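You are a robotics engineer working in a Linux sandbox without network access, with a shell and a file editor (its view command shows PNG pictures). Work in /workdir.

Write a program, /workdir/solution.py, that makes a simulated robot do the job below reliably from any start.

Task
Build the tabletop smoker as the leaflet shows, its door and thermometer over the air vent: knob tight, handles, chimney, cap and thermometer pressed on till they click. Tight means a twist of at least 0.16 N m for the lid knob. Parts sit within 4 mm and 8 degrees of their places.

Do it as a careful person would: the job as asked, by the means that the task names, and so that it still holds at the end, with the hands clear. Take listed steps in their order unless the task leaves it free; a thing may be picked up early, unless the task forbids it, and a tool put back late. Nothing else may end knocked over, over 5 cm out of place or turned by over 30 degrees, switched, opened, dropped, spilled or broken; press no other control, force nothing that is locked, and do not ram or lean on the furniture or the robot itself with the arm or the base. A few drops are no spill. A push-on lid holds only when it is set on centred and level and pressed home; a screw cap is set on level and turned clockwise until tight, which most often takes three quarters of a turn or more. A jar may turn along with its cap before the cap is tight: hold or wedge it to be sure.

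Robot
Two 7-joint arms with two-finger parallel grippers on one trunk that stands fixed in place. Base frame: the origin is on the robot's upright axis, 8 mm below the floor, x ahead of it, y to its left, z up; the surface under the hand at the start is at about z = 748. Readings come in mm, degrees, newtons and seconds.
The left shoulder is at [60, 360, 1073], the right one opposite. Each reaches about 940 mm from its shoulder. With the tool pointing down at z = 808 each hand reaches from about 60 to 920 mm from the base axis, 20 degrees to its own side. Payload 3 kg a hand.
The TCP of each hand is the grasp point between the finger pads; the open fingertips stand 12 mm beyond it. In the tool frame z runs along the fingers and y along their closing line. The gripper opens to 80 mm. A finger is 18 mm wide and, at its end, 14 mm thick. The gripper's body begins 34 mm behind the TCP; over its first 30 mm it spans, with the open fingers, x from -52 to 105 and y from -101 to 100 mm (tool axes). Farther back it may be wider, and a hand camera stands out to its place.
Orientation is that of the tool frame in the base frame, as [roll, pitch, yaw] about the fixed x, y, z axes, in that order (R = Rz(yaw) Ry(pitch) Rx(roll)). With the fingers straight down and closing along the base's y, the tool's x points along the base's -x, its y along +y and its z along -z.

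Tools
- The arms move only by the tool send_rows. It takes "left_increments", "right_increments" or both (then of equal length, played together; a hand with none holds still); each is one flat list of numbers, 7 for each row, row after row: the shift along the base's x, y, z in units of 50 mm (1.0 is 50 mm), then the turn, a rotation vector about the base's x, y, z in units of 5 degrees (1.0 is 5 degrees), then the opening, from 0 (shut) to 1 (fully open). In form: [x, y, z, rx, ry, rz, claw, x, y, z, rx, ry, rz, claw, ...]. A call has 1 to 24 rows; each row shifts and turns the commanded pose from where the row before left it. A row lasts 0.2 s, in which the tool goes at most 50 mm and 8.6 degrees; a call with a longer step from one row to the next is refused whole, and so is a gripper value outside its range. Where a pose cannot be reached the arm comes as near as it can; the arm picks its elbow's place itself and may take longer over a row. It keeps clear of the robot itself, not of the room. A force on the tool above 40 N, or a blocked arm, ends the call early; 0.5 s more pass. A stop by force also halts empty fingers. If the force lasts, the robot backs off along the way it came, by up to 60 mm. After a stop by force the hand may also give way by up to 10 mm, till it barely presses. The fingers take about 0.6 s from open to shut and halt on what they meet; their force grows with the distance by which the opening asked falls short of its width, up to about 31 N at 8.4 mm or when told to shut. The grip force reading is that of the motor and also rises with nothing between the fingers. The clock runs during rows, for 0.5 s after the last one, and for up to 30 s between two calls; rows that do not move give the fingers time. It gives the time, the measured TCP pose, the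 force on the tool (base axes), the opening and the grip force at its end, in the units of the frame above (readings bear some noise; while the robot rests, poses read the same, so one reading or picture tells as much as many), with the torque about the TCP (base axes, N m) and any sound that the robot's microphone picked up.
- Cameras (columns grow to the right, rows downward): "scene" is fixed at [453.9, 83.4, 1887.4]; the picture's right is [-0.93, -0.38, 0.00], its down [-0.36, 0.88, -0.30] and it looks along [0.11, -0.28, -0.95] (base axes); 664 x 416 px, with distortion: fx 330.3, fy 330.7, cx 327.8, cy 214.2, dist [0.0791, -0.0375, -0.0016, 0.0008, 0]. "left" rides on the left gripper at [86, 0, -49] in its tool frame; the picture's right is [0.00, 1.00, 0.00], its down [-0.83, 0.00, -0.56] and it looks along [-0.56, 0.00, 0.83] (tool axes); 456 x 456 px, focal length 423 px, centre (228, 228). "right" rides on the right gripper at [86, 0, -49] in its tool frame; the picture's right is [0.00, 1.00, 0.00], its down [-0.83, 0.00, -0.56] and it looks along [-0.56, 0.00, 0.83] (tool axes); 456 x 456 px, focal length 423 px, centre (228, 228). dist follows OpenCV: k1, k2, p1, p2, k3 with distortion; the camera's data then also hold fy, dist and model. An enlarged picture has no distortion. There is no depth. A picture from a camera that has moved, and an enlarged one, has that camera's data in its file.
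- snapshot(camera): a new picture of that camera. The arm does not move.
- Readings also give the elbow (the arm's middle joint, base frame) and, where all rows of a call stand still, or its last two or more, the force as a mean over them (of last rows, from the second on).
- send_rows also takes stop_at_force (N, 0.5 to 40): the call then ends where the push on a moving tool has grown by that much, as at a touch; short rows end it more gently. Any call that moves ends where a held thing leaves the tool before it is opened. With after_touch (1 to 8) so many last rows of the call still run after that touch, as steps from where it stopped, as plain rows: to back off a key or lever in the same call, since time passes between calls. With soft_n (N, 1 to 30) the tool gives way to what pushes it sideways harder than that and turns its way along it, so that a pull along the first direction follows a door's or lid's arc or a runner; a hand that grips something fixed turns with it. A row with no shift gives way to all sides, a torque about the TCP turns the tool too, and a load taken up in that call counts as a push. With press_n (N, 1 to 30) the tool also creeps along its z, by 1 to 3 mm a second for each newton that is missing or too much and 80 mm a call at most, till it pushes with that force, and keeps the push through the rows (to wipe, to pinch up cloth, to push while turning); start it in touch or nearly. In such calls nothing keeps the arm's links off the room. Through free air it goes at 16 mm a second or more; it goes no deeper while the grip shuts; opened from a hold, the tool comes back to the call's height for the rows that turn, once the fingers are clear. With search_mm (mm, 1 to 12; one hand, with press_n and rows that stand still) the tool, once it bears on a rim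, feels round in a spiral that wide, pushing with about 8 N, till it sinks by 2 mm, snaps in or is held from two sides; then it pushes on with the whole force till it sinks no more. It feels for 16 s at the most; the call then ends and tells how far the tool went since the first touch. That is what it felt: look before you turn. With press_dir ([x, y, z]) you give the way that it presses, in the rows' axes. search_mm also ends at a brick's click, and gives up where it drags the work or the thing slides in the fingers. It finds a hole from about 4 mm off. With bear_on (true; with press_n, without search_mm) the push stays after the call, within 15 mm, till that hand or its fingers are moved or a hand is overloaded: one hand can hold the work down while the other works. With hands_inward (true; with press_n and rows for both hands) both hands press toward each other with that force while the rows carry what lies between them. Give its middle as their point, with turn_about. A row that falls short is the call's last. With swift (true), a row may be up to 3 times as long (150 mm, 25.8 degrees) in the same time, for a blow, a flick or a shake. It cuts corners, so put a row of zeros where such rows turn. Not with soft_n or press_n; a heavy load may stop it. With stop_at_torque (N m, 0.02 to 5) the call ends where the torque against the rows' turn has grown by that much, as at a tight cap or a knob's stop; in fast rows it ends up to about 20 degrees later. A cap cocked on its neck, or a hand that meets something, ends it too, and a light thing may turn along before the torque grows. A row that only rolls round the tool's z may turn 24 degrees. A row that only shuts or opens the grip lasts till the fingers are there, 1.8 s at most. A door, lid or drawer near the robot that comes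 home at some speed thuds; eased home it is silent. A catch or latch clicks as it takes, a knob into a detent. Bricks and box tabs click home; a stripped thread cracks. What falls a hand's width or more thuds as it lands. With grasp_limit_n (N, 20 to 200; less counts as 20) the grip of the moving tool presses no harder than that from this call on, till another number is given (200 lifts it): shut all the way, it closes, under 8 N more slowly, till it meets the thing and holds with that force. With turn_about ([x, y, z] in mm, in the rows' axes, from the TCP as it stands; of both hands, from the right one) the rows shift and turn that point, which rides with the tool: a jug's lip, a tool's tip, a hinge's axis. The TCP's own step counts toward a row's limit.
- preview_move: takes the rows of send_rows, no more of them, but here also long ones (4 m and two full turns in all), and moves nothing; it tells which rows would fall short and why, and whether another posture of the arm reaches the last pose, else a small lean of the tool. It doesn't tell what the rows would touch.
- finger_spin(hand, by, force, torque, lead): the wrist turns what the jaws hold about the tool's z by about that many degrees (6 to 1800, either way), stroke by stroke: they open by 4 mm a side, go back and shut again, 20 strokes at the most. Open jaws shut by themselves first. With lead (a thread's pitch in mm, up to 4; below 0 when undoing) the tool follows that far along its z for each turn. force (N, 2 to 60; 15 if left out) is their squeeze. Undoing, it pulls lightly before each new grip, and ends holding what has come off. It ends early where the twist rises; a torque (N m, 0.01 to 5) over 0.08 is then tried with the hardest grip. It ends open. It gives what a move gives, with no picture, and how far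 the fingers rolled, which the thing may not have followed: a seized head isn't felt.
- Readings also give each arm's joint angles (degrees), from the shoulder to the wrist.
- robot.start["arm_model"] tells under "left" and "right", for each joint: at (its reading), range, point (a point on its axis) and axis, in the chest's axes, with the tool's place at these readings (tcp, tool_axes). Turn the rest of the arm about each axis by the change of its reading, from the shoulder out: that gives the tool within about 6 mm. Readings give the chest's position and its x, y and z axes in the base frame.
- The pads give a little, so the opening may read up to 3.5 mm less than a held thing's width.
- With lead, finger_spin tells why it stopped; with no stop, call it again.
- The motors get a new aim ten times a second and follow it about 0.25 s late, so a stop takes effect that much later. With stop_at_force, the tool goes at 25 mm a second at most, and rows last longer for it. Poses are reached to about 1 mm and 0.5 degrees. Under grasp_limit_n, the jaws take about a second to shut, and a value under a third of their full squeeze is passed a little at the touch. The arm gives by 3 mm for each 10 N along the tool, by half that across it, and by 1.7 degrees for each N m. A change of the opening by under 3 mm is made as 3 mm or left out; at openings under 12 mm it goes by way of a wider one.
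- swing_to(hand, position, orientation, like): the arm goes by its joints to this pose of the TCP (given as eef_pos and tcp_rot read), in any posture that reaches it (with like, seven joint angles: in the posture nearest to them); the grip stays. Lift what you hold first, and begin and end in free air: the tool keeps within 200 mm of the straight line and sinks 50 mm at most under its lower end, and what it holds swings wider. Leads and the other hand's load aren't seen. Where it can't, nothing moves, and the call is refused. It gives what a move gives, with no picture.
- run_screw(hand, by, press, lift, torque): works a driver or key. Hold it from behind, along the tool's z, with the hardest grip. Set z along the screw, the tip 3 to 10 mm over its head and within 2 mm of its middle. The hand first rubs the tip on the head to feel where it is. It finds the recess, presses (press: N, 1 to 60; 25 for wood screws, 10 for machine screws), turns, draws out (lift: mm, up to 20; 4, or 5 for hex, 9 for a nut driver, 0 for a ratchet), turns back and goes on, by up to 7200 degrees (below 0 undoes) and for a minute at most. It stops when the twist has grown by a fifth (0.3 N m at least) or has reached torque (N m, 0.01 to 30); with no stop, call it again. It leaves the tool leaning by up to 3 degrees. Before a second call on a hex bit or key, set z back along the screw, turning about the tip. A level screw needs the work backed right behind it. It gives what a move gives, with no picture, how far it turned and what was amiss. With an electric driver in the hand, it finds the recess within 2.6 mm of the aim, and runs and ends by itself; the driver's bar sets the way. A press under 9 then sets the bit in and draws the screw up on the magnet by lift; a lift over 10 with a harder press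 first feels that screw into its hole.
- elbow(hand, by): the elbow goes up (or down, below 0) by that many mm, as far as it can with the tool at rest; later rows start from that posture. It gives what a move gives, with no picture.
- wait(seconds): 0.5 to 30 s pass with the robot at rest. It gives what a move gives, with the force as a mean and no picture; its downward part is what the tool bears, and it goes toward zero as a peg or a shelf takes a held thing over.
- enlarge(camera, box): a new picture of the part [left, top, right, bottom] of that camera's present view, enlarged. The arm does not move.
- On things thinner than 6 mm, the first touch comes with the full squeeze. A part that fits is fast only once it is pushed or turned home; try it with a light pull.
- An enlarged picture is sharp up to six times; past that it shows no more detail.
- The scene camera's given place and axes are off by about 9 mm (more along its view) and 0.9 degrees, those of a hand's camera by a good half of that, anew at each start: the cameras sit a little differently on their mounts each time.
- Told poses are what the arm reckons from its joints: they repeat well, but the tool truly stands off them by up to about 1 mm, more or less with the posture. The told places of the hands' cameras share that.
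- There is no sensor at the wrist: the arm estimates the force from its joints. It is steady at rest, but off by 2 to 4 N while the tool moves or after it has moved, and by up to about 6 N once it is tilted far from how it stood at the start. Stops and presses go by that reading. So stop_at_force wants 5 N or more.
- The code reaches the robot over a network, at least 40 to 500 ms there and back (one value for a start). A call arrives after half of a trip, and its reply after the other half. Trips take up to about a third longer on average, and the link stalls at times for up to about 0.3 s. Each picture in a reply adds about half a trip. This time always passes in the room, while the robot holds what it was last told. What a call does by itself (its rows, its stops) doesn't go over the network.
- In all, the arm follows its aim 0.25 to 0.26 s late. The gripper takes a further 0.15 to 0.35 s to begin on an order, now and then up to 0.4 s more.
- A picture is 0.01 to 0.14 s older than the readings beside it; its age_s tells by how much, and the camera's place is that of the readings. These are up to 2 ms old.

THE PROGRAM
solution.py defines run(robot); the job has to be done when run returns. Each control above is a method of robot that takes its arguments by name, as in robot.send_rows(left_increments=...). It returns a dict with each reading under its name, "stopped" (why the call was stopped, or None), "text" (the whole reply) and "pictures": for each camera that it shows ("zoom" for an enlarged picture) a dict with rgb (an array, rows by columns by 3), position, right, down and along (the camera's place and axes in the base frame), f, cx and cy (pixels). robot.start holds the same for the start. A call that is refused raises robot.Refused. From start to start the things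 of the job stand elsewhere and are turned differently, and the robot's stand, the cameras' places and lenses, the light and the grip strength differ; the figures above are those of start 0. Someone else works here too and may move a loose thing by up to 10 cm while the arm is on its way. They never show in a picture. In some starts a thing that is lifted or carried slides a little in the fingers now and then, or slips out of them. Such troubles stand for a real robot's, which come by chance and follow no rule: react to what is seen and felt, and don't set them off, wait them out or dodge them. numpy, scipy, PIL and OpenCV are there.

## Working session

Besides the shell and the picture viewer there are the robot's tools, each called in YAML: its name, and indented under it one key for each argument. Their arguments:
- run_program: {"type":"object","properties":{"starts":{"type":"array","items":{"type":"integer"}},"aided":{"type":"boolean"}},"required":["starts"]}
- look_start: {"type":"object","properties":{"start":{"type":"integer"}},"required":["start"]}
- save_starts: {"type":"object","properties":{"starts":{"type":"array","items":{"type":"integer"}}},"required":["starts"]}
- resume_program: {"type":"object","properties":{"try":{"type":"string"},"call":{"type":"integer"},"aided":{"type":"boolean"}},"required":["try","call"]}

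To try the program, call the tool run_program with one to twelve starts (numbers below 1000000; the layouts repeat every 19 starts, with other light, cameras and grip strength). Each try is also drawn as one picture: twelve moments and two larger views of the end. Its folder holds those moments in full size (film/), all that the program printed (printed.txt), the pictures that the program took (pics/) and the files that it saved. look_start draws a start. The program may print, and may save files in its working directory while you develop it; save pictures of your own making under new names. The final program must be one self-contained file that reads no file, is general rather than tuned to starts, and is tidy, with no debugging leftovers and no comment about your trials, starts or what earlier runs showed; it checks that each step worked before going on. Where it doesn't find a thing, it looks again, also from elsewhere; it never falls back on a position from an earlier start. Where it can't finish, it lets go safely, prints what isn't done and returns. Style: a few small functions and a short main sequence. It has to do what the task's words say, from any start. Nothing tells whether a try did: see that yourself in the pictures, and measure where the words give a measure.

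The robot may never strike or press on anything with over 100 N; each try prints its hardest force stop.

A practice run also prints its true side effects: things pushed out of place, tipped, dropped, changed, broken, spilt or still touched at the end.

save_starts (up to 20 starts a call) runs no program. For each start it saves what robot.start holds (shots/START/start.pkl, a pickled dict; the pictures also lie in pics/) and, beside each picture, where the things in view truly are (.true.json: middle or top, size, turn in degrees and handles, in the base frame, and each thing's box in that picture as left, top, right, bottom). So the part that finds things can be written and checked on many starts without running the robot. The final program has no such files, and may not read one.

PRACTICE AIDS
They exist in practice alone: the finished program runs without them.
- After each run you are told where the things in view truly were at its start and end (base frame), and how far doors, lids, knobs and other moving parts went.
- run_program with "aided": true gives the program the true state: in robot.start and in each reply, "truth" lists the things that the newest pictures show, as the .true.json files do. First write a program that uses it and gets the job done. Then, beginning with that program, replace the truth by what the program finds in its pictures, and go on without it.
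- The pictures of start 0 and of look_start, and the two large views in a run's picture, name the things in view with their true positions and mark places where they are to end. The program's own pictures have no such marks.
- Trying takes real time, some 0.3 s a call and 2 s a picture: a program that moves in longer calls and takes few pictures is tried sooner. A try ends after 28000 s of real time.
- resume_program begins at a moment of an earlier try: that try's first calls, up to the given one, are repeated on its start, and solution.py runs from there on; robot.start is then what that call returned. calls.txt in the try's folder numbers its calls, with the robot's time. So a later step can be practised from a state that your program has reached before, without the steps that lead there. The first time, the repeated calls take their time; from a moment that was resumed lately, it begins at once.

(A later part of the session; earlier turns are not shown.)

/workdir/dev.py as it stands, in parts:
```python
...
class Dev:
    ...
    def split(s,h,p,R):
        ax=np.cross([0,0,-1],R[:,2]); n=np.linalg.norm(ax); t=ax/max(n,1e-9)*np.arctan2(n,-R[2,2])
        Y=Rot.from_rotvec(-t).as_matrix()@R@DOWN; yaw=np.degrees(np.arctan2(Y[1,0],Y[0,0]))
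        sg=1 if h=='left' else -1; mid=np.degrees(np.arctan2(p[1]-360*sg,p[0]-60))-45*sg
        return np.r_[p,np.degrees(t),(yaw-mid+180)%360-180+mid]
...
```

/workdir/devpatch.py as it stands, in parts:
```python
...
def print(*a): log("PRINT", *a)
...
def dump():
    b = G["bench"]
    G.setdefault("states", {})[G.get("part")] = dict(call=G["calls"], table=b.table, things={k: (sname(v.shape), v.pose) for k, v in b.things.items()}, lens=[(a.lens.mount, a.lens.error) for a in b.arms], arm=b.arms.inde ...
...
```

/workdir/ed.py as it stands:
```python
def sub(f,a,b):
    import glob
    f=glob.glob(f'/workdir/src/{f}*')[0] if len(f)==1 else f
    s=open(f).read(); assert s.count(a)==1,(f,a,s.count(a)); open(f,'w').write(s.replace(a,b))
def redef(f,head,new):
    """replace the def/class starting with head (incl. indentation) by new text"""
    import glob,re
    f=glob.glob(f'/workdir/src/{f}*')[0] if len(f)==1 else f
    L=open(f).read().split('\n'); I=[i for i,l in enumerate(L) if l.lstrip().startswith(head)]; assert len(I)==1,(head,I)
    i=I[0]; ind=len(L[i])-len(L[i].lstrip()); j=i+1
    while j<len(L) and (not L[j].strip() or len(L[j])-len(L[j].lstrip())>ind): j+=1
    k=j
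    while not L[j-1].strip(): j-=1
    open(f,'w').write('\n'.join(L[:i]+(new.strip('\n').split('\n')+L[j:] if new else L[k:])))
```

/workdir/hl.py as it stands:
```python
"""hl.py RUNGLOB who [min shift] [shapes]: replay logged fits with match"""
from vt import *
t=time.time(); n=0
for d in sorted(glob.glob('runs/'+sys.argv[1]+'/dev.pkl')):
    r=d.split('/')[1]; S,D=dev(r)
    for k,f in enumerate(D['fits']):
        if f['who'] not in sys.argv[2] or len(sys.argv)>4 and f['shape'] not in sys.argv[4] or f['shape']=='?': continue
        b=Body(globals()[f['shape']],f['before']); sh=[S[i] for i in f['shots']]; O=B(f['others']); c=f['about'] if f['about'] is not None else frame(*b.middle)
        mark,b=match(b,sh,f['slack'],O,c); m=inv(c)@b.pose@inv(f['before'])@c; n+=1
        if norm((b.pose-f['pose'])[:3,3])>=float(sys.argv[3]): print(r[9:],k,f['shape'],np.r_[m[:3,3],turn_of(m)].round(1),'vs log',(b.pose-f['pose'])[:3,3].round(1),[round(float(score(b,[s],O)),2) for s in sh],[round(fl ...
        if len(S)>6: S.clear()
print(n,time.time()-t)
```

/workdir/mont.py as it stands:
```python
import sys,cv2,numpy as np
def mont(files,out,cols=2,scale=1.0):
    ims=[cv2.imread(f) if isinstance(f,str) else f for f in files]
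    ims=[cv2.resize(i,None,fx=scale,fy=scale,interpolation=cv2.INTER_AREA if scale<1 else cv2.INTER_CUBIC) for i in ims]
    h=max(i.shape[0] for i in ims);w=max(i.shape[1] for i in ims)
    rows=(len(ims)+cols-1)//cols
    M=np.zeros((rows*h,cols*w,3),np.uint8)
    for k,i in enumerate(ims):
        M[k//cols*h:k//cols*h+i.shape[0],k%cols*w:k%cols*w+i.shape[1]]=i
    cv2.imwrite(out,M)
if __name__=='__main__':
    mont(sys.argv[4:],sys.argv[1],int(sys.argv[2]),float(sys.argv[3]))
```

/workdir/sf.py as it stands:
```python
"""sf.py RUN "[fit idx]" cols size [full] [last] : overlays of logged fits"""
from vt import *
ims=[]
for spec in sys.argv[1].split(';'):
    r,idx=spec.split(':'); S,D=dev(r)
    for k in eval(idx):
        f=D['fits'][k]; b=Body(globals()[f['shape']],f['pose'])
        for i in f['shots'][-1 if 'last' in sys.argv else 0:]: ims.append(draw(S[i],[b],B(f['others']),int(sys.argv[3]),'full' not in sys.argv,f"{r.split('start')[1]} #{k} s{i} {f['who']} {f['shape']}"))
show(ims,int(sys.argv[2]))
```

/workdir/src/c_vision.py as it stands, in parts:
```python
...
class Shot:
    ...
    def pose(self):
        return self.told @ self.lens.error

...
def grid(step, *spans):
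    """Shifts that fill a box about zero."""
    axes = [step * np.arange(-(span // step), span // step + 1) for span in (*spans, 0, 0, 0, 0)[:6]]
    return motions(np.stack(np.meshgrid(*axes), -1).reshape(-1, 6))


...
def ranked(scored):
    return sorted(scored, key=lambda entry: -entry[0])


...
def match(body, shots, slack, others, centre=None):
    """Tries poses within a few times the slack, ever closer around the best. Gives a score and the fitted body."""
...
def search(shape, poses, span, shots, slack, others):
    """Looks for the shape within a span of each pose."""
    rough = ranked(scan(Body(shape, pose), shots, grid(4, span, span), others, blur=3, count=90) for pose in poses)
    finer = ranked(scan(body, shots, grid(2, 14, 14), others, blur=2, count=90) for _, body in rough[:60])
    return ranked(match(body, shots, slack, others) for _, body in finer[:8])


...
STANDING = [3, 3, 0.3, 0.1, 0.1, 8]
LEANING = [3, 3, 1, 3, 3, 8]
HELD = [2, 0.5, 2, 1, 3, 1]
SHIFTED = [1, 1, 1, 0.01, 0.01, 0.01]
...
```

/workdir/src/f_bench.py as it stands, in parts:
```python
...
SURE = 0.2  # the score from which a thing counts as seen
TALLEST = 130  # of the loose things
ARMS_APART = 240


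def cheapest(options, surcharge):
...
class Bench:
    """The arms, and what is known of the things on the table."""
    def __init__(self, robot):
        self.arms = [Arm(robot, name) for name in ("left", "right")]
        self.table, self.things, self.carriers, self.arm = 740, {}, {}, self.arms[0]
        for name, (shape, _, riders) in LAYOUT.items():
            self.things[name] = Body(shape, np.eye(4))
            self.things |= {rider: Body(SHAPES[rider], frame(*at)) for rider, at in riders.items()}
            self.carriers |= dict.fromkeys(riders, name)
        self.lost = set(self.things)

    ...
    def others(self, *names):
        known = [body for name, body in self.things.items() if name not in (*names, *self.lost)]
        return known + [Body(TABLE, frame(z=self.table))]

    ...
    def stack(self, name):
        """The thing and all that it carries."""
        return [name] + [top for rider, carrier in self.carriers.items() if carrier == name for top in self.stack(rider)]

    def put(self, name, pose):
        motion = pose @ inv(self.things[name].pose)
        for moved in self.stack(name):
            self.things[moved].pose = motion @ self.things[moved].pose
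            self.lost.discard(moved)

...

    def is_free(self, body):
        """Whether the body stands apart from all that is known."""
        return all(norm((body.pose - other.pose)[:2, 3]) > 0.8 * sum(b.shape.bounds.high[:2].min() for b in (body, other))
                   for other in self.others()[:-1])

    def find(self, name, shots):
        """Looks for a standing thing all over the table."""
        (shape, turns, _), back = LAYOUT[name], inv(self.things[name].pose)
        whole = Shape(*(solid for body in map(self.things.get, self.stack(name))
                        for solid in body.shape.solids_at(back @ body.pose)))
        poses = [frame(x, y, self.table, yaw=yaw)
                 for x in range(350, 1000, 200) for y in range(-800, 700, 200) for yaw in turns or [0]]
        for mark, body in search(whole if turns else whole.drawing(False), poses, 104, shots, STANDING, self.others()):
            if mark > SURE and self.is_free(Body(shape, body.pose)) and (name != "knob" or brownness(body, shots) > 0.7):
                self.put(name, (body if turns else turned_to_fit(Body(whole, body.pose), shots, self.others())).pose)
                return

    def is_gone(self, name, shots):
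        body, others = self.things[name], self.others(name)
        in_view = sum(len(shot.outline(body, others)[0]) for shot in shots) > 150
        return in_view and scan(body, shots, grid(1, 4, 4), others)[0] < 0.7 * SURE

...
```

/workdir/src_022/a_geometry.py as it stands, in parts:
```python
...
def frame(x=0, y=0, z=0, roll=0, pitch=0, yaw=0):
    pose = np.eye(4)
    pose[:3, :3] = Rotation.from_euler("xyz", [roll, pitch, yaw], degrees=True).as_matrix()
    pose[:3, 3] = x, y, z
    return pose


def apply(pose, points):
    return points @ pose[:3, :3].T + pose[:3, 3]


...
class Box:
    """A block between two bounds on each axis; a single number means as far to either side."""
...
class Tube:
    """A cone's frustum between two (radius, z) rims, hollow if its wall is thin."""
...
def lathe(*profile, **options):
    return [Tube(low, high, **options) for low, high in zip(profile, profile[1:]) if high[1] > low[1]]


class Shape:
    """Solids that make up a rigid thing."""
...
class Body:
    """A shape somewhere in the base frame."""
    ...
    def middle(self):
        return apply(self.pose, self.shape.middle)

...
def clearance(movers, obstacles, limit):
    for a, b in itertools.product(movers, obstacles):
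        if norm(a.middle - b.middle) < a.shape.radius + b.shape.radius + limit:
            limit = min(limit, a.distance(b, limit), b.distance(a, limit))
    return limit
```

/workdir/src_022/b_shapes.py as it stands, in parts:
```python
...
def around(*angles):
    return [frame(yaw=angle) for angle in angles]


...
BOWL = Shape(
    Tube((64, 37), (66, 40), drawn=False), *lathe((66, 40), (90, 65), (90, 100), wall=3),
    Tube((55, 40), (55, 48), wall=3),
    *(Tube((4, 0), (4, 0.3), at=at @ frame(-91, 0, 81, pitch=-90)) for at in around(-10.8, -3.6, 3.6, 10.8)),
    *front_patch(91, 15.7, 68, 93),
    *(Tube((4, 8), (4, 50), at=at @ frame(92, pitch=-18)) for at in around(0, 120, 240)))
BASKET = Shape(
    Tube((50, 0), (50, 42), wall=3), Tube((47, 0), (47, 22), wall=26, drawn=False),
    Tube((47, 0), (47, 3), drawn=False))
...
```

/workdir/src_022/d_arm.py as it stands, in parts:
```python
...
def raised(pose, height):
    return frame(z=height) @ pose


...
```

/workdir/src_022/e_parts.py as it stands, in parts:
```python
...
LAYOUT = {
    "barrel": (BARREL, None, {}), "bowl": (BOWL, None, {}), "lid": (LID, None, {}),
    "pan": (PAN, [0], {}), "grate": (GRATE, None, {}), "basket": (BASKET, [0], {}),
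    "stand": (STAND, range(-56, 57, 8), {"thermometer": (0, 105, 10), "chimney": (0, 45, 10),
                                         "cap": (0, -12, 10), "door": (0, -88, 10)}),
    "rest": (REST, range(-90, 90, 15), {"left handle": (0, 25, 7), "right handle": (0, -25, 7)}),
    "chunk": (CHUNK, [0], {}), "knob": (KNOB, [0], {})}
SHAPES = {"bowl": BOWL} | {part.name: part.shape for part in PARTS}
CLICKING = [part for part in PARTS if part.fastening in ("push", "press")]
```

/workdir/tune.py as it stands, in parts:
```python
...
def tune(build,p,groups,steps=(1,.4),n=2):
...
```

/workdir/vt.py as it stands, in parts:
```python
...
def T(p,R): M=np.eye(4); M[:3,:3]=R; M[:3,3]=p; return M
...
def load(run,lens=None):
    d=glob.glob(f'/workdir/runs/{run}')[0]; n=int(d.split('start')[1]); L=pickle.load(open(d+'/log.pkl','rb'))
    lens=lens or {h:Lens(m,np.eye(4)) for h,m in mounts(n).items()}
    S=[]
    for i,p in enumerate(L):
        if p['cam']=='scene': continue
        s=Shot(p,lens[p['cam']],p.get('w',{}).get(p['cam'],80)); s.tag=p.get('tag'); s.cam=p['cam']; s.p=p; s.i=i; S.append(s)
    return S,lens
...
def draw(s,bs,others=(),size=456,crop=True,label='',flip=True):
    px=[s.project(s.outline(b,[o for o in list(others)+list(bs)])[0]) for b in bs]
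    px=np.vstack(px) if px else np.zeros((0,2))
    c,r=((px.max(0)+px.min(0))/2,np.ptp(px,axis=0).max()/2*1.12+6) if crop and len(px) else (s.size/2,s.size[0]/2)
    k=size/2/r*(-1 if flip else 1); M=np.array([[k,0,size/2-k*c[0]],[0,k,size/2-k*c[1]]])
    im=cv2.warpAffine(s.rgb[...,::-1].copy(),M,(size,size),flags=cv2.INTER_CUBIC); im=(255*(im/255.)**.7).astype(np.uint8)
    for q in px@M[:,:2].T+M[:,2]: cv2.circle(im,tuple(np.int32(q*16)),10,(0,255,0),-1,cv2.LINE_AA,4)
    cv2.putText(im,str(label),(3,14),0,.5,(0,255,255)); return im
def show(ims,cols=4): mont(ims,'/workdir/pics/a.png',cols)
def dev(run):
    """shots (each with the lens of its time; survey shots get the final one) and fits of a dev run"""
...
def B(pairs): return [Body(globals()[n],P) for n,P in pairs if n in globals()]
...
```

View /workdir/pics/a.png

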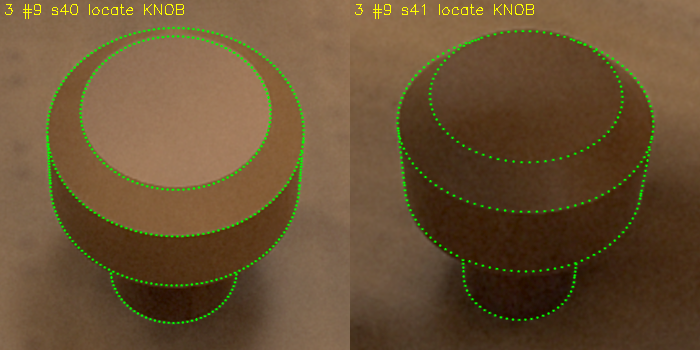

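```bash
cd /workdir && export OMP_NUM_THREADS=1 OPENBLAS_NUM_THREADS=1
python3 - <<'E'
from ed import *
sub('e','''SHAPES = {"bowl": BOWL}''','''# The tilts at which a small part can come to rest, about its x and y.
TUMBLES = {name: [frame(pitch=tilt) for tilt in tilts] for name, tilts in dict(
    chunk=(0, 90), door=(95,), knob=(0, 80, 180), chimney=(0, 90), cap=(0, 51, 153), thermometer=(74, 180)).items()}
TUMBLES |= {name: [frame(roll=tilt) for tilt in (0, 95, 180)] for name in LAYOUT["rest"][2]}
SHAPES = {"bowl": BOWL}''')
sub('c','''HELD = [''','''FALLEN = [3, 3, 3, 6, 6, 6]
HELD = [''')
sub('f','''            self.things[name] = Body(shape, np.eye(4))
            self.things |= {rider: Body(SHAPES[rider], frame(*at)) for rider, at in riders.items()}''','''            self.things[name] = Body(shape, TABLE_MIDDLE)
            self.things |= {rider: Body(SHAPES[rider], TABLE_MIDDLE @ frame(*at)) for rider, at in riders.items()}''')
sub('f','''ARMS_APART = 240
''','''ARMS_APART = 240
TABLE_MIDDLE, TABLE_SPAN = frame(650, -100), [400, 800]
''')
redef('f','def is_free','''
    def is_free(self, body):
        """Whether the body is neither inside nor around anything known."""
        return clearance([body], self.others(), 0) > -4 and all(
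            norm((body.middle - other.middle)[:2]) > 10 for other in self.others()[:-1])

    def spots(self, name):
        """Places all over the table, four of them next to where the thing was."""
        places = self.things[name].middle[:2] + grid(200, 800, 1600)[:, :2, 3] + 100
        return [frame(*place, self.table) for place in places if all(abs(place - TABLE_MIDDLE[:2, 3]) < TABLE_SPAN)]
''')
sub('f','''        poses = [frame(x, y, self.table, yaw=yaw)
                 for x in range(350, 1000, 200) for y in range(-800, 700, 200) for yaw in turns or [0]]
''','''        poses = [spot @ turn for spot in self.spots(name) for turn in around(*turns or [0])]
        self.lost.update(self.stack(name))
''')
sub('f','''    def is_gone(self''','''    def find_fallen(self, name, shots):
        """Looks for a small part where it was and, lying in any way, all over the table."""
        body, stances = self.things[name], []
        self.carriers.pop(name, None)
        self.lost.update(self.stack(name))
        for tumble in TUMBLES[name]:
            stance = tumble @ frame(*-body.shape.middle)
            stance = raised(stance, 3 - apply(stance, body.shape.wire)[:, 2].min())
            is_round = abs(tumble[2, 2]) > 0.99 and isinstance(body.shape.solids[0], Tube)
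            stances += [turn @ stance for turn in around(*range(0, 360, 360 if is_round else 15))]
        poses = [spot @ stance for spot in self.spots(name) for stance in stances]
        found = search(body.shape, poses, 104, shots, FALLEN, self.others()) + [match(body, shots, FALLEN, self.others())]
        self.dbg = [(round(float(mark), 2), self.is_free(body), body) for mark, body in ranked(found)]
        for mark, body in ranked(found):
            if mark > SURE and self.is_free(body):
                return self.put(name, body.pose)

    def is_gone(self''')
E
cat > ff.py <<'E'
from vt import *
E=pickle.load(open('drops.pkl','rb')); ims=[]; run=None
def bench_of(s):
    b=Bench.__new__(Bench); b.things=dict(s.things); b.lost=set(); b.carriers={}; b.table=s.p['table']; return b
for k in eval(sys.argv[1]):
    e=E[k]; t=time.time()
    if e['run']!=run: run=e['run']; S,D=dev(run)
    S.clear(); sh=[S[i] for i in e['idx']]; b=bench_of(sh[0]); n=e['name']; b.find_fallen(n,sh); tr=e['true']
    d=lambda body: round(norm(body.middle-tr['centre'])) if tr else -1
    tilt=lambda body: round(np.degrees(np.arccos(body.pose[2,2].clip(-1,1))))
    free=[x for x in b.dbg if x[1]] or b.dbg; best=free[0]; other=[x for x in free if norm(x[2].middle-best[2].middle)>15]; alt=[x for x in free if norm(x[2].middle-best[2].middle)<=15 and x[2].pose[:3,2]@best[2].pose[:3,2]<.9]
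    print(k,n[-7:],'LOST'*(n in b.lost),best[0],'d',d(best[2]),'tilt',tilt(best[2]),tr and tr.get('tilt',0),'| else',other and other[0][0],'alt',alt and alt[0][0],'unfree',[(x[0],d(x[2])) for x in b.dbg if not x[1]][:1],f'{time.time()-t:.0f}s',flush=True)
    pickle.dump(best[2].pose,open(f'/tmp/ff{k}.pkl','wb'))
    if len(sys.argv)>2: ims+=[draw(s,[best[2]],b.others(n),200,label=k) for s in sh]
if ims: show(ims,8)
E
(python3 ff.py "range(0,31)" > /tmp/a.txt 2>&1 &  python3 ff.py "range(31,63)" > /tmp/b.txt 2>&1; wait); cat /tmp/a.txt /tmp/b.txt | head -c 6000
```

```text
0 chunk  0.44 d 1 tilt 91 90 | else 0.05 alt 0.44 unfree [(0.28, 11)] 4s
1 door  0.38 d 0 tilt 2 1 | else 0.23 alt [] unfree [(0.33, 37)] 4s
2  handle LOST 0.35 d 1 tilt 4 0 | else 0.34 alt [] unfree [(0.35, 1)] 6s
3  handle  0.34 d 49 tilt 2 0 | else 0.34 alt [] unfree [] 7s
4 knob  0.48 d 0 tilt 0 0 | else 0.35 alt [] unfree [] 4s
5 chimney  0.29 d 1 tilt 90 90 | else 0.16 alt 0.28 unfree [(0.32, 152)] 4s
6 cap  0.46 d 1 tilt 1 0 | else [] alt [] unfree [] 6s
7 mometer  0.23 d 224 tilt 68 180 | else 0.23 alt [] unfree [(0.5, 4)] 4s
8 chunk LOST 0.11 d 798 tilt 90 90 | else 0.01 alt 0.09 unfree [(0.38, 879)] 4s
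9 door  0.33 d 2 tilt 7 7 | else 0.24 alt [] unfree [(0.31, 39)] 4s
10  handle LOST 0.11 d 361 tilt 177 101 | else 0.08 alt [] unfree [(0.3, 116)] 6s
11  handle  0.36 d 122 tilt 101 20 | else [] alt [] unfree [(0.28, 2)] 7s
12 chimney LOST 0.19 d 9 tilt 93 90 | else 0.12 alt 0.18 unfree [(0.33, 142)] 4s
13 cap  0.48 d 3 tilt 2 0 | else [] alt 0.33 unfree [] 6s
14 mometer  0.46 d 2 tilt 175 180 | else 0.35 alt [] unfree [(0.29, 268)] 4s
15 chunk  0.61 d 1 tilt 0 0 | else [] alt 0.23 unfree [] 4s
16 door  0.5 d 2 tilt 97 100 | else 0.41 alt [] unfree [] 4s
17  handle LOST 0.15 d 312 tilt 173 90 | else 0.13 alt [] unfree [(0.33, 2)] 6s
18  handle  0.25 d 14 tilt 109 0 | else 0.09 alt [] unfree [(0.34, 28)] 6s
19 knob  0.47 d 2 tilt 0 0 | else 0.33 alt [] unfree [] 4s
20 chimney  0.36 d 1 tilt 104 105 | else 0.17 alt 0.36 unfree [(0.27, 81)] 4s
21 cap LOST 0.48 d 1 tilt 1 0 | else [] alt [] unfree [(0.48, 1)] 8s
22 mometer  0.26 d 133 tilt 170 180 | else 0.22 alt [] unfree [(0.48, 4)] 4s
23 chunk  0.61 d 1 tilt 0 0 | else [] alt 0.25 unfree [] 4s
24 door  0.51 d 1 tilt 98 100 | else 0.4 alt [] unfree [] 5s
25  handle LOST 0.37 d 50 tilt 1 0 | else 0.36 alt [] unfree [(0.37, 50)] 8s
26  handle  0.32 d -1 tilt 179 None | else 0.12 alt [] unfree [(0.37, -1)] 7s
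27 knob  0.43 d -1 tilt 1 None | else 0.11 alt 0.32 unfree [(0.12, -1)] 4s
28 chimney LOST 0.14 d -1 tilt 5 None | else 0.12 alt [] unfree [(0.3, -1)] 4s
29 cap  0.48 d -1 tilt 0 None | else [] alt [] unfree [] 7s
30 mometer  0.33 d -1 tilt 92 None | else 0.25 alt [] unfree [(0.38, -1)] 5s
31 chunk  0.61 d 2 tilt 0 0 | else [] alt 0.25 unfree [(0.24, 3)] 4s
32 door  0.35 d 1 tilt 8 7 | else 0.22 alt [] unfree [(0.26, 37)] 4s
33  handle LOST 0.11 d 330 tilt 177 0 | else [] alt [] unfree [(0.35, 2)] 6s
34  handle  0.41 d 2 tilt 88 90 | else [] alt [] unfree [(0.35, 144)] 7s
35 knob  0.47 d 2 tilt 1 0 | else 0.34 alt [] unfree [] 4s
36 chimney LOST 0.13 d 892 tilt 91 90 | else 0.11 alt 0.12 unfree [(0.34, 792)] 3s
37 cap  0.48 d 1 tilt 1 0 | else [] alt [] unfree [(0.31, 8)] 6s
38 mometer  0.39 d 2 tilt 72 68 | else 0.26 alt [] unfree [(0.37, 284)] 4s
39 chunk  0.48 d 1 tilt 88 90 | else [] alt 0.47 unfree [(0.29, 10)] 4s
40 door  0.52 d 1 tilt 98 100 | else 0.41 alt [] unfree [(0.1, 195)] 4s
41  handle LOST 0.38 d 1 tilt 8 0 | else 0.34 alt [] unfree [(0.38, 1)] 7s
42  handle LOST 0.18 d 264 tilt 101 90 | else 0.1 alt [] unfree [(0.31, 3)] 6s
43 chimney  0.27 d 1 tilt 90 90 | else 0.09 alt 0.27 unfree [(0.29, 150)] 4s
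44 cap  0.48 d 1 tilt 1 0 | else [] alt [] unfree [] 6s
45 mometer  0.23 d 98 tilt 174 180 | else 0.07 alt [] unfree [(0.43, 5)] 4s
46 chunk  0.6 d 2 tilt 0 0 | else [] alt [] unfree [(0.22, 4)] 4s
47 door  0.53 d 1 tilt 99 100 | else 0.42 alt [] unfree [(0.28, 15)] 5s
48  handle LOST 0.13 d 377 tilt 90 110 | else 0.13 alt [] unfree [(0.13, 161)] 6s
49  handle  0.42 d 2 tilt 90 90 | else 0.13 alt 0.28 unfree [(0.35, 133)] 7s
50 knob  0.51 d 1 tilt 0 0 | else 0.33 alt [] unfree [] 5s
51 chimney LOST 0.15 d 806 tilt 94 90 | else 0.11 alt 0.15 unfree [(0.33, 769)] 4s
52 cap  0.48 d 0 tilt 1 0 | else [] alt [] unfree [] 7s
53 mometer  0.32 d 227 tilt 172 80 | else 0.23 alt [] unfree [(0.12, 159)] 4s
54 chunk  0.6 d 1 tilt 1 0 | else [] alt 0.25 unfree [] 4s
55 door  0.5 d 1 tilt 99 100 | else 0.37 alt [] unfree [(0.13, 52)] 5s
56  handle  0.31 d -1 tilt 178 None | else 0.14 alt [] unfree [(0.34, -1)] 7s
57  handle  0.34 d -1 tilt 10 None | else 0.32 alt [] unfree [(0.35, -1)] 7s
58 knob  0.55 d -1 tilt 0 None | else 0.39 alt [] unfree [(0.26, -1)] 4s
59 chimney  0.28 d -1 tilt 89 None | else 0.09 alt 0.28 unfree [(0.25, -1)] 4s
60 cap  0.47 d -1 tilt 1 None | else [] alt 0.32 unfree [] 7s
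61 mometer  0.54 d -1 tilt 180 None | else [] alt [] unfree [(0.37, -1)] 4s
Traceback (most recent call last):
  File "/workdir/ff.py", line 6, in <module>
    e=E[k]; t=time.time()
      ~^^^
IndexError: list index out of range
```

```bash
cd /workdir && export OMP_NUM_THREADS=1 OPENBLAS_NUM_THREADS=1 && cat tune.py t7.py | head -c 4500; cat > t9.py <<'E'
from vt import *
S,D=dev('022_start8'); ims=[]
for f in D['fits']:
    if f['who']=='locate' and f['part'] in('right handle','cap','thermometer','door') and f['shape'] in('HANDLE','CAP','THERMOMETER','DOOR') and len(f['shots'])==2:
        for i in f['shots']:
            s=S[i]; ims.append(draw(s,[Body(globals()[f['shape']],f['pose']),s.things['rest' if 'handle' in f['part'] else 'stand']],[],400,False,i))
show(ims,4)
E
python3 t9.py
```

```text
from vt import *
from multiprocessing import Pool
cv2.setNumThreads(1)
def quality(shape,groups):
    t=n=0
    for shots,pose,others,slack in groups:
        b=Body(shape,pose)
        for s in shots:
            P,N=s.outline(b,others)
            if len(P):
                q=np.float32(s.project(P))[:,None]; sl,cl=edge_strength(cv2.remap(s.tensor,q,None,cv2.INTER_CUBIC)[:,0],N); t+=(np.sqrt(sl)*cl).sum(); n+=len(P)
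    return t/n
def _q(p): return quality(J['build'](**p),J['groups'])
def _f(i):
    shots,pose,others,slack=J['groups'][i]; b=Body(J['shape'],pose); fit(b,shots,slack,others); return b.pose
J={}
def tune(build,p,groups,steps=(1,.4),n=2):
    J['build']=build; J['groups']=groups
    for st in steps:
        J['shape']=build(**p)
        with Pool(2) as pool: P=pool.map(_f,range(len(groups)))
        J['groups']=groups=[(g[0],q,g[2],g[3]) for g,q in zip(groups,P)]
        with Pool(2) as pool:
            for k in p:
                V=p[k]+st*np.arange(-n,n+1); Q=np.array(pool.map(_q,[{**p,k:v} for v in V])); i=Q.argmax()
                p[k]=round(float(V[i]+(st*.5*(Q[i+1]-Q[i-1])/(2*Q[i]-Q[i-1]-Q[i+1]+1e-9) if 0<i<2*n else 0)),2)
        print(round(Q.max(),3),p,flush=True)
    return groups
def logged(runs,shape,who=None,least=.18,most=99):
    out=[]
    for d in sorted(sum((glob.glob(f'/workdir/runs/{r}') for r in runs),[])):
        S,D=dev(d.split('/')[-1]); got={}
        for f in D['fits']:
            if f['shape']==shape and (who is None or who(f)):
                shots=[S[i] for i in f['shots']]; o=B(f['others']); o=[x for x in o if x.shape is not globals()[shape] or norm(x.pose-f['pose'])>10]
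                if score(Body(globals()[shape],f['pose']),shots[-1:],o)>least: got[f['shots'][0]]=(shots,f['pose'],o,f['slack'])
        out+=list(got.values())[:most]
    print(shape,len(out),'groups'); return out
from tune import *
def build(top,wa,w0,w1,sill,ftop,fx,fy,lip,bz0,bz1,bx,s0,s1,s2,low,spr,spt,t0,t1):
    return Shape(Tube((90, low), (90, top), wall=3), Tube((spr, 0), (spr, spt), wall=3),
    *(Box((-86.9,-86.8),.1,(w0,w1),at=at) for at in around(-wa,wa)),
    *(Box((-86.6,-86.5),wa*.506,(z,z+.1),at=at) for at in around(-wa/1.5,0,wa/1.5) for z in (w0,w1)),
    *(Box((fx, -86), y, (sill, ftop)) for y in ((-fy, -31.2), (31.2, fy))),
    *(Box((fx, fx+2), y, (sill, ftop)) for y in ((-fy, -lip), (lip, fy))),
    Box((fx, -86), fy, (sill, 24)),
    *(Box(*bounds, (bz0, bz1), at=at) for at in around(0, 180) for bounds in ((bx, (89, s0)), (bx, (s1, s2)))),
    *(Box((inner, 87), 6, (z - 3, z), at=at) for at in around(*range(30, 360, 60)) for inner, z in ((78, t0), (68, t1))))
G=logged(['017_start0'],'BARREL',lambda f:f['who']=='locate')
C=pickle.load(open('ref.pkl','rb'))
for r in RUNS[::2]:
    A,l=load(r)
    for h in l: l[h].error=C[r]['err'][h]
    b=Body(BARREL,C[r]['W']['barrel']); near=sorted([s for s in A if s.shows(s.project(b.middle),90)],key=lambda s:norm(s.pose[:3,3]-b.middle))[:4]
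    G.append((near,b.pose,[],STANDING))
p=dict(top=132,wa=15,w0=30,w1=60,sill=21.5,ftop=71,fx=-103,fy=34.4,lip=24,bz0=93,bz1=105.5,bx=15.7,s0=110.5,s1=115.5,s2=118.7,low=12,spr=85.5,spt=18,t0=112,t1=68)
G=tune(build,p,G,(1.2,.5))
show([draw(s,[Body(build(**p),g[1])],g[2],520) for g in G[:2]+G[4:7] for s in g[0][:2]][:6],3)
```

View /workdir/pics/a.png

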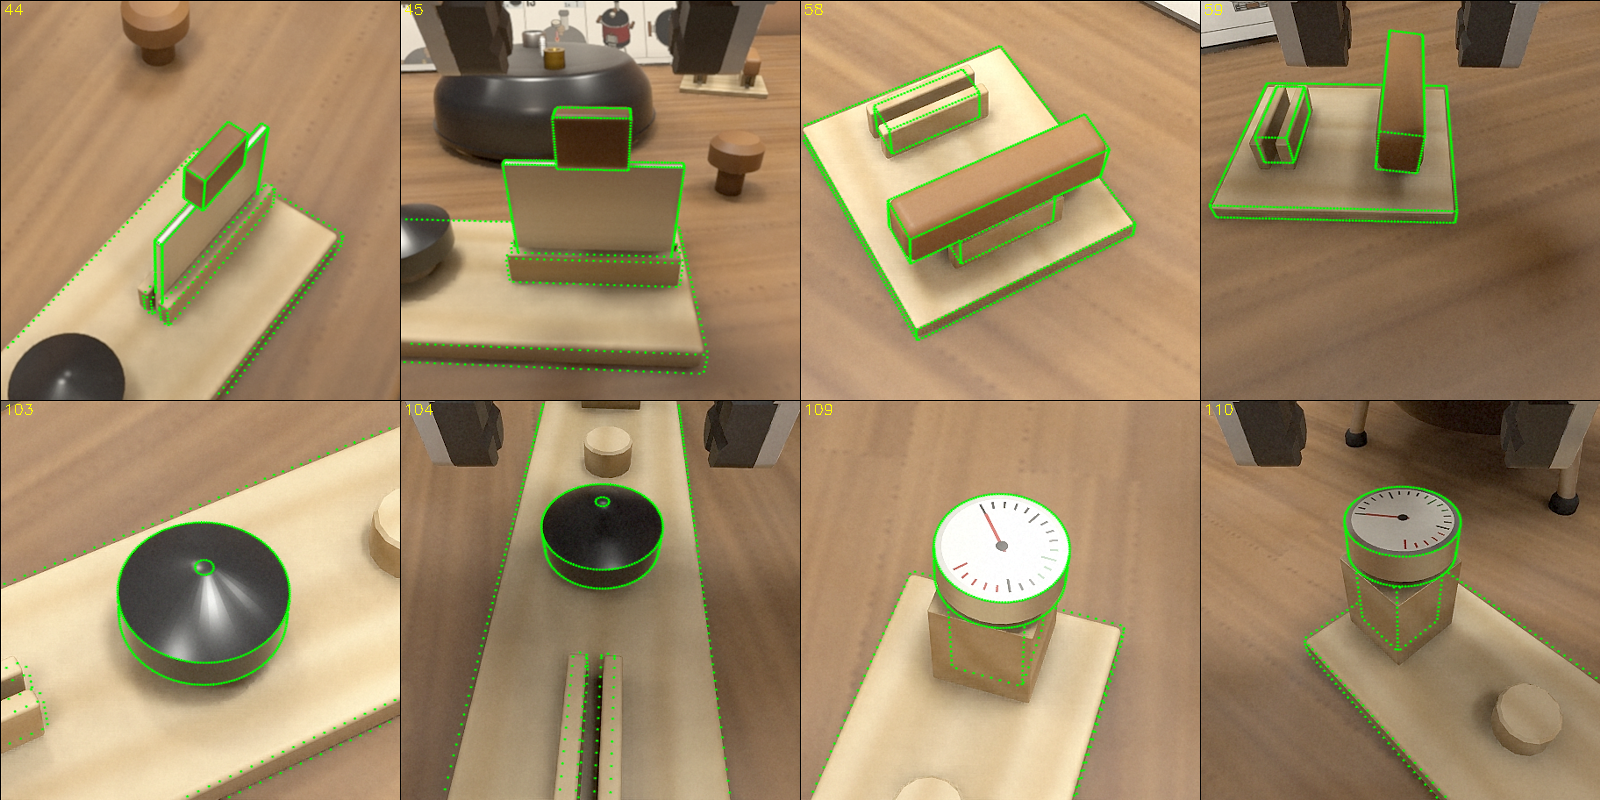

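```bash
cd /workdir && export OMP_NUM_THREADS=1 OPENBLAS_NUM_THREADS=1 && cat > t10.py <<'E'
from tune import *
E=pickle.load(open('drops.pkl','rb'))
FREE=[3,3,3,4,4,4]
def carrier(name,parts):
    G=[]
    for r in ('022_start0','022_start8','023_start1','023_start18'):
        S,D=dev(r)
        for f in D['fits']:
            if f['who']=='locate' and f['part'] in parts and len(f['shots'])==2 and f['shape']==f['part'].split()[-1].upper():
                sh=[S[i] for i in f['shots']]; T=sh[0].things
                G.append((sh,T[name].pose,[b for k,b in T.items() if k!=name and norm(b.middle-T[name].middle)<140],STANDING))
    return G
def part(shape,drops=()):
    G=[]
    for r in ('022_start0','022_start8','023_start1','023_start18'):
        S,D=dev(r)
        for f in D['fits']:
            if f['shape']==shape and len(f['shots'])==2: G.append(([S[i] for i in f['shots']],f['pose'],[b for b in B(f['others']) if norm(b.middle-f['pose'][:3,3])<200],FREE))
    for k in drops:
        S,D=dev(E[k]['run']); sh=[S[i] for i in E[k]['idx']]; G.append((sh,pickle.load(open(f'/tmp/ff{k}.pkl','rb')),[b for n,b in sh[0].things.items() if n!=E[k]['name']],FREE))
    return G
def stand(x,y0,y1,h,b,by,bh,r0,r1,ry0,ry1,rh,pr,py,ph):
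    return Shape(Box(x,(y0,y1),(0,h)),Box(b,(by-b,by+b),(h,bh)),*(Box(q,(ry0,ry1),(h,rh)) for q in((-r1,-r0),(r0,r1))),Tube((pr,h),(pr,ph),at=frame(y=py)))
def rest(x,y,h,l,r0,r1,rh,c):
    return Shape(Box(x,y,(0,h)),*(Box(l,q,(h,rh),at=frame(y=s*c)) for s in(1,-1) for q in((-r1,-r0),(r0,r1))))
W=sys.argv[1]
if 's' in W: tune(stand,dict(x=35,y0=-125,y1=125,h=10,b=15,by=105,bh=46,r0=2.5,r1=7.5,ry0=-120,ry1=-54,rh=22,pr=10.5,py=45,ph=22),carrier('stand',('door','cap','thermometer')),(1,.6,.3))
if 'r' in W: tune(rest,dict(x=40,y=45,h=7,l=20,r0=2.7,r1=6.5,rh=20,c=25),carrier('rest',('left handle','right handle')),(.7,.3))
if 't' in W: tune(lambda r,t,z0,z1,R,top:Shape(*lathe((.8,0),(r,t),(r,z0),(R,z1),(R,top))),dict(r=2,t=4,z0=41,z1=41,R=18,top=52),part('THERMOMETER',(14,38,61)),(.5,.3,.2))
if 'c' in W: tune(lambda r,z0,R,z1,t,top:Shape(*lathe((r,0),(r,z0),(R,z0),(R,z1),(t,top))),dict(r=10.5,z0=10.5,R=19,z1=19.5,t=2,top=28),part('CAP'),(.5,.3))
if 'h' in W: tune(lambda a,b,c,x,y,z0,z1:Shape(Box(a,b,(0,c)),Box(x,y,(z0,z1))),dict(a=12,b=2,c=13,x=34.2,y=7.2,z0=13.8,z1=30.2),part('HANDLE',(34,49)),(.5,.3))
if 'd' in W: tune(lambda a,b,c,x,y,z1:Shape(Box(a,b,(0,c)),Box(x,y,(c,z1))),dict(a=1.5,b=29.6,c=50,x=4,y=11.5,z1=67.5),part('DOOR',(16,24)),(.4,.2))
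if 'f' in W: tune(lambda r,h,w:Shape(Tube((r,0),(r,h),wall=w)),dict(r=13.7,h=60,w=1.8),part('CHIMNEY'),(.4,.2))
E
python3 t10.py srtchdf; python3 sf.py "022_start8:[4,78,39];022_start0:[76]" 4 380
```

```text
2.657 {'x': 34.88, 'y0': -124.88, 'y1': 124.14, 'h': 9.96, 'b': 14.93, 'by': 104.97, 'bh': 46.51, 'r0': 2.11, 'r1': 6.24, 'ry0': -119.74, 'ry1': -56.0, 'rh': 24.0, 'pr': 9.89, 'py': 44.44, 'ph': 21.77}
2.849 {'x': 34.78, 'y0': -124.82, 'y1': 124.24, 'h': 10.06, 'b': 14.88, 'by': 104.86, 'bh': 46.52, 'r0': 2.29, 'r1': 6.87, 'ry0': -119.67, 'ry1': -56.05, 'rh': 24.19, 'pr': 9.84, 'py': 44.47, 'ph': 21.54}
2.889 {'x': 34.73, 'y0': -124.84, 'y1': 124.21, 'h': 10.17, 'b': 14.85, 'by': 104.82, 'bh': 46.52, 'r0': 2.26, 'r1': 6.92, 'ry0': -119.65, 'ry1': -56.02, 'rh': 24.36, 'pr': 9.86, 'py': 44.52, 'ph': 21.54}
2.175 {'x': 39.95, 'y': 44.89, 'h': 6.85, 'l': 19.54, 'r0': 2.71, 'r1': 6.8, 'rh': 20.86, 'c': 25.05}
2.372 {'x': 39.93, 'y': 44.94, 'h': 6.9, 'l': 19.65, 'r0': 2.69, 'r1': 6.98, 'rh': 21.07, 'c': 25.06}
2.94 {'r': 1.85, 't': 3.0, 'z0': 40.0, 'z1': 42.0, 'R': 18.0, 'top': 51.95}
3.124 {'r': 1.81, 't': 2.91, 'z0': 39.4, 'z1': 41.93, 'R': 17.99, 'top': 51.96}
3.147 {'r': 1.79, 't': 2.95, 'z0': 39.0, 'z1': 41.93, 'R': 17.98, 'top': 51.96}
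3.78 {'r': 9.5, 'z0': 10.59, 'R': 18.96, 'z1': 19.49, 't': 1.0, 'top': 28.59}
3.938 {'r': 8.9, 'z0': 10.61, 'R': 18.93, 'z1': 19.5, 't': 0.4, 'top': 29.19}
2.138 {'a': 12.27, 'b': 2.12, 'c': 12.0, 'x': 34.03, 'y': 7.17, 'z0': 13.89, 'z1': 30.03}
2.223 {'a': 12.32, 'b': 2.14, 'c': 12.04, 'x': 33.94, 'y': 7.13, 'z0': 13.98, 'z1': 29.87}
2.894 {'a': 1.36, 'b': 29.73, 'c': 49.97, 'x': 3.92, 'y': 11.65, 'z1': 67.5}
2.952 {'a': 1.3, 'b': 29.77, 'c': 49.91, 'x': 3.84, 'y': 11.68, 'z1': 67.54}
2.912 {'r': 13.89, 'h': 59.99, 'w': 1.88}
3.265 {'r': 13.97, 'h': 59.99, 'w': 1.91}
```

View /workdir/pics/a.png

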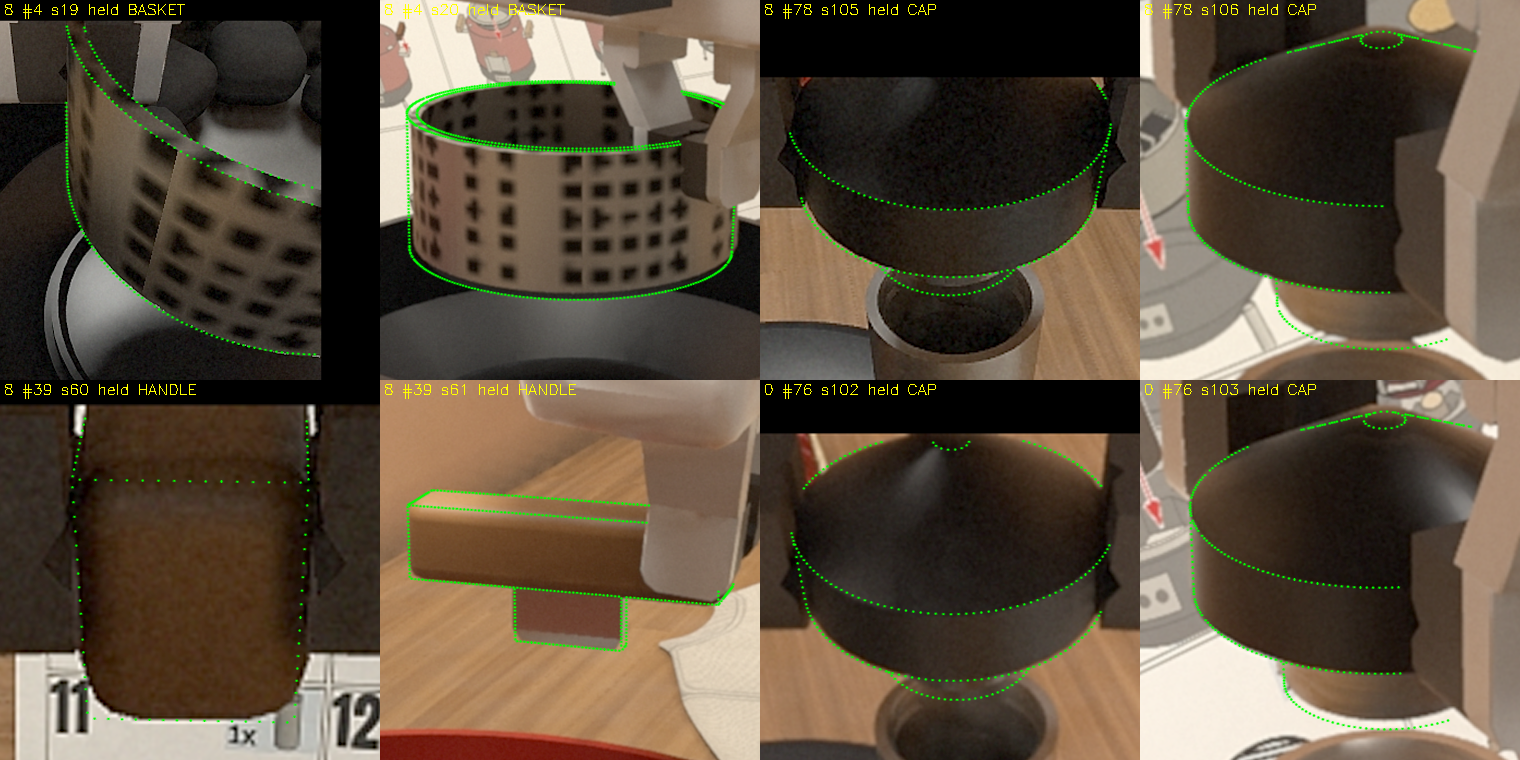

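```bash
cd /workdir && export OMP_NUM_THREADS=1 OPENBLAS_NUM_THREADS=1 && cat >> t10.py <<'E'
if 'b' in W: tune(lambda r0,r,h,w:Shape(Tube((r0,0),(r,h),wall=w),*BASKET.solids[1:]),dict(r0=50,r=50,h=42,w=2.3),part('BASKET'),(.4,.2))
if 'C' in W: tune(lambda r,r1,z,z0:Shape(*lathe((r,0),(r1,z),(r1,z0),(19,z0),(19,19.5),(1,28.5))),dict(r=9.3,r1=11.3,z=4,z0=10.5),part('CAP'),(.5,.3))
if 'k' in W: tune(lambda r,h:Shape(Tube((r,0),(r,h))),dict(r=18.3,h=36),part('CHUNK',(0,39)),(.4,.2))
E
python3 t10.py bCk; grep -n "STAND = " -A3 src/b_shapes.py
```

```text
2.699 {'r0': 49.62, 'r': 49.94, 'h': 41.71, 'w': 3.1}
3.06 {'r0': 49.22, 'r': 49.95, 'h': 41.63, 'w': 3.2}
3.757 {'r': 9.05, 'r1': 10.3, 'z': 5.0, 'z0': 10.58}
3.816 {'r': 8.98, 'r1': 9.7, 'z': 5.42, 'z0': 10.63}
2.547 {'r': 18.32, 'h': 36.0}
2.548 {'r': 18.35, 'h': 36.02}
51:STAND = Shape(Box(35, 125, (0, 10)), Box(11, (95, 117), (10, 46)),
52-              *(Box(x, (-120, -54), (10, 22)) for x in ((-5.5, -2), (2, 5.5))))
53-REST = Shape(Box(40, 45, (0, 7)),
54-             *(Box(17, (y - 6, y + 6), (7, 20)) for y in (-25, 25)))
```

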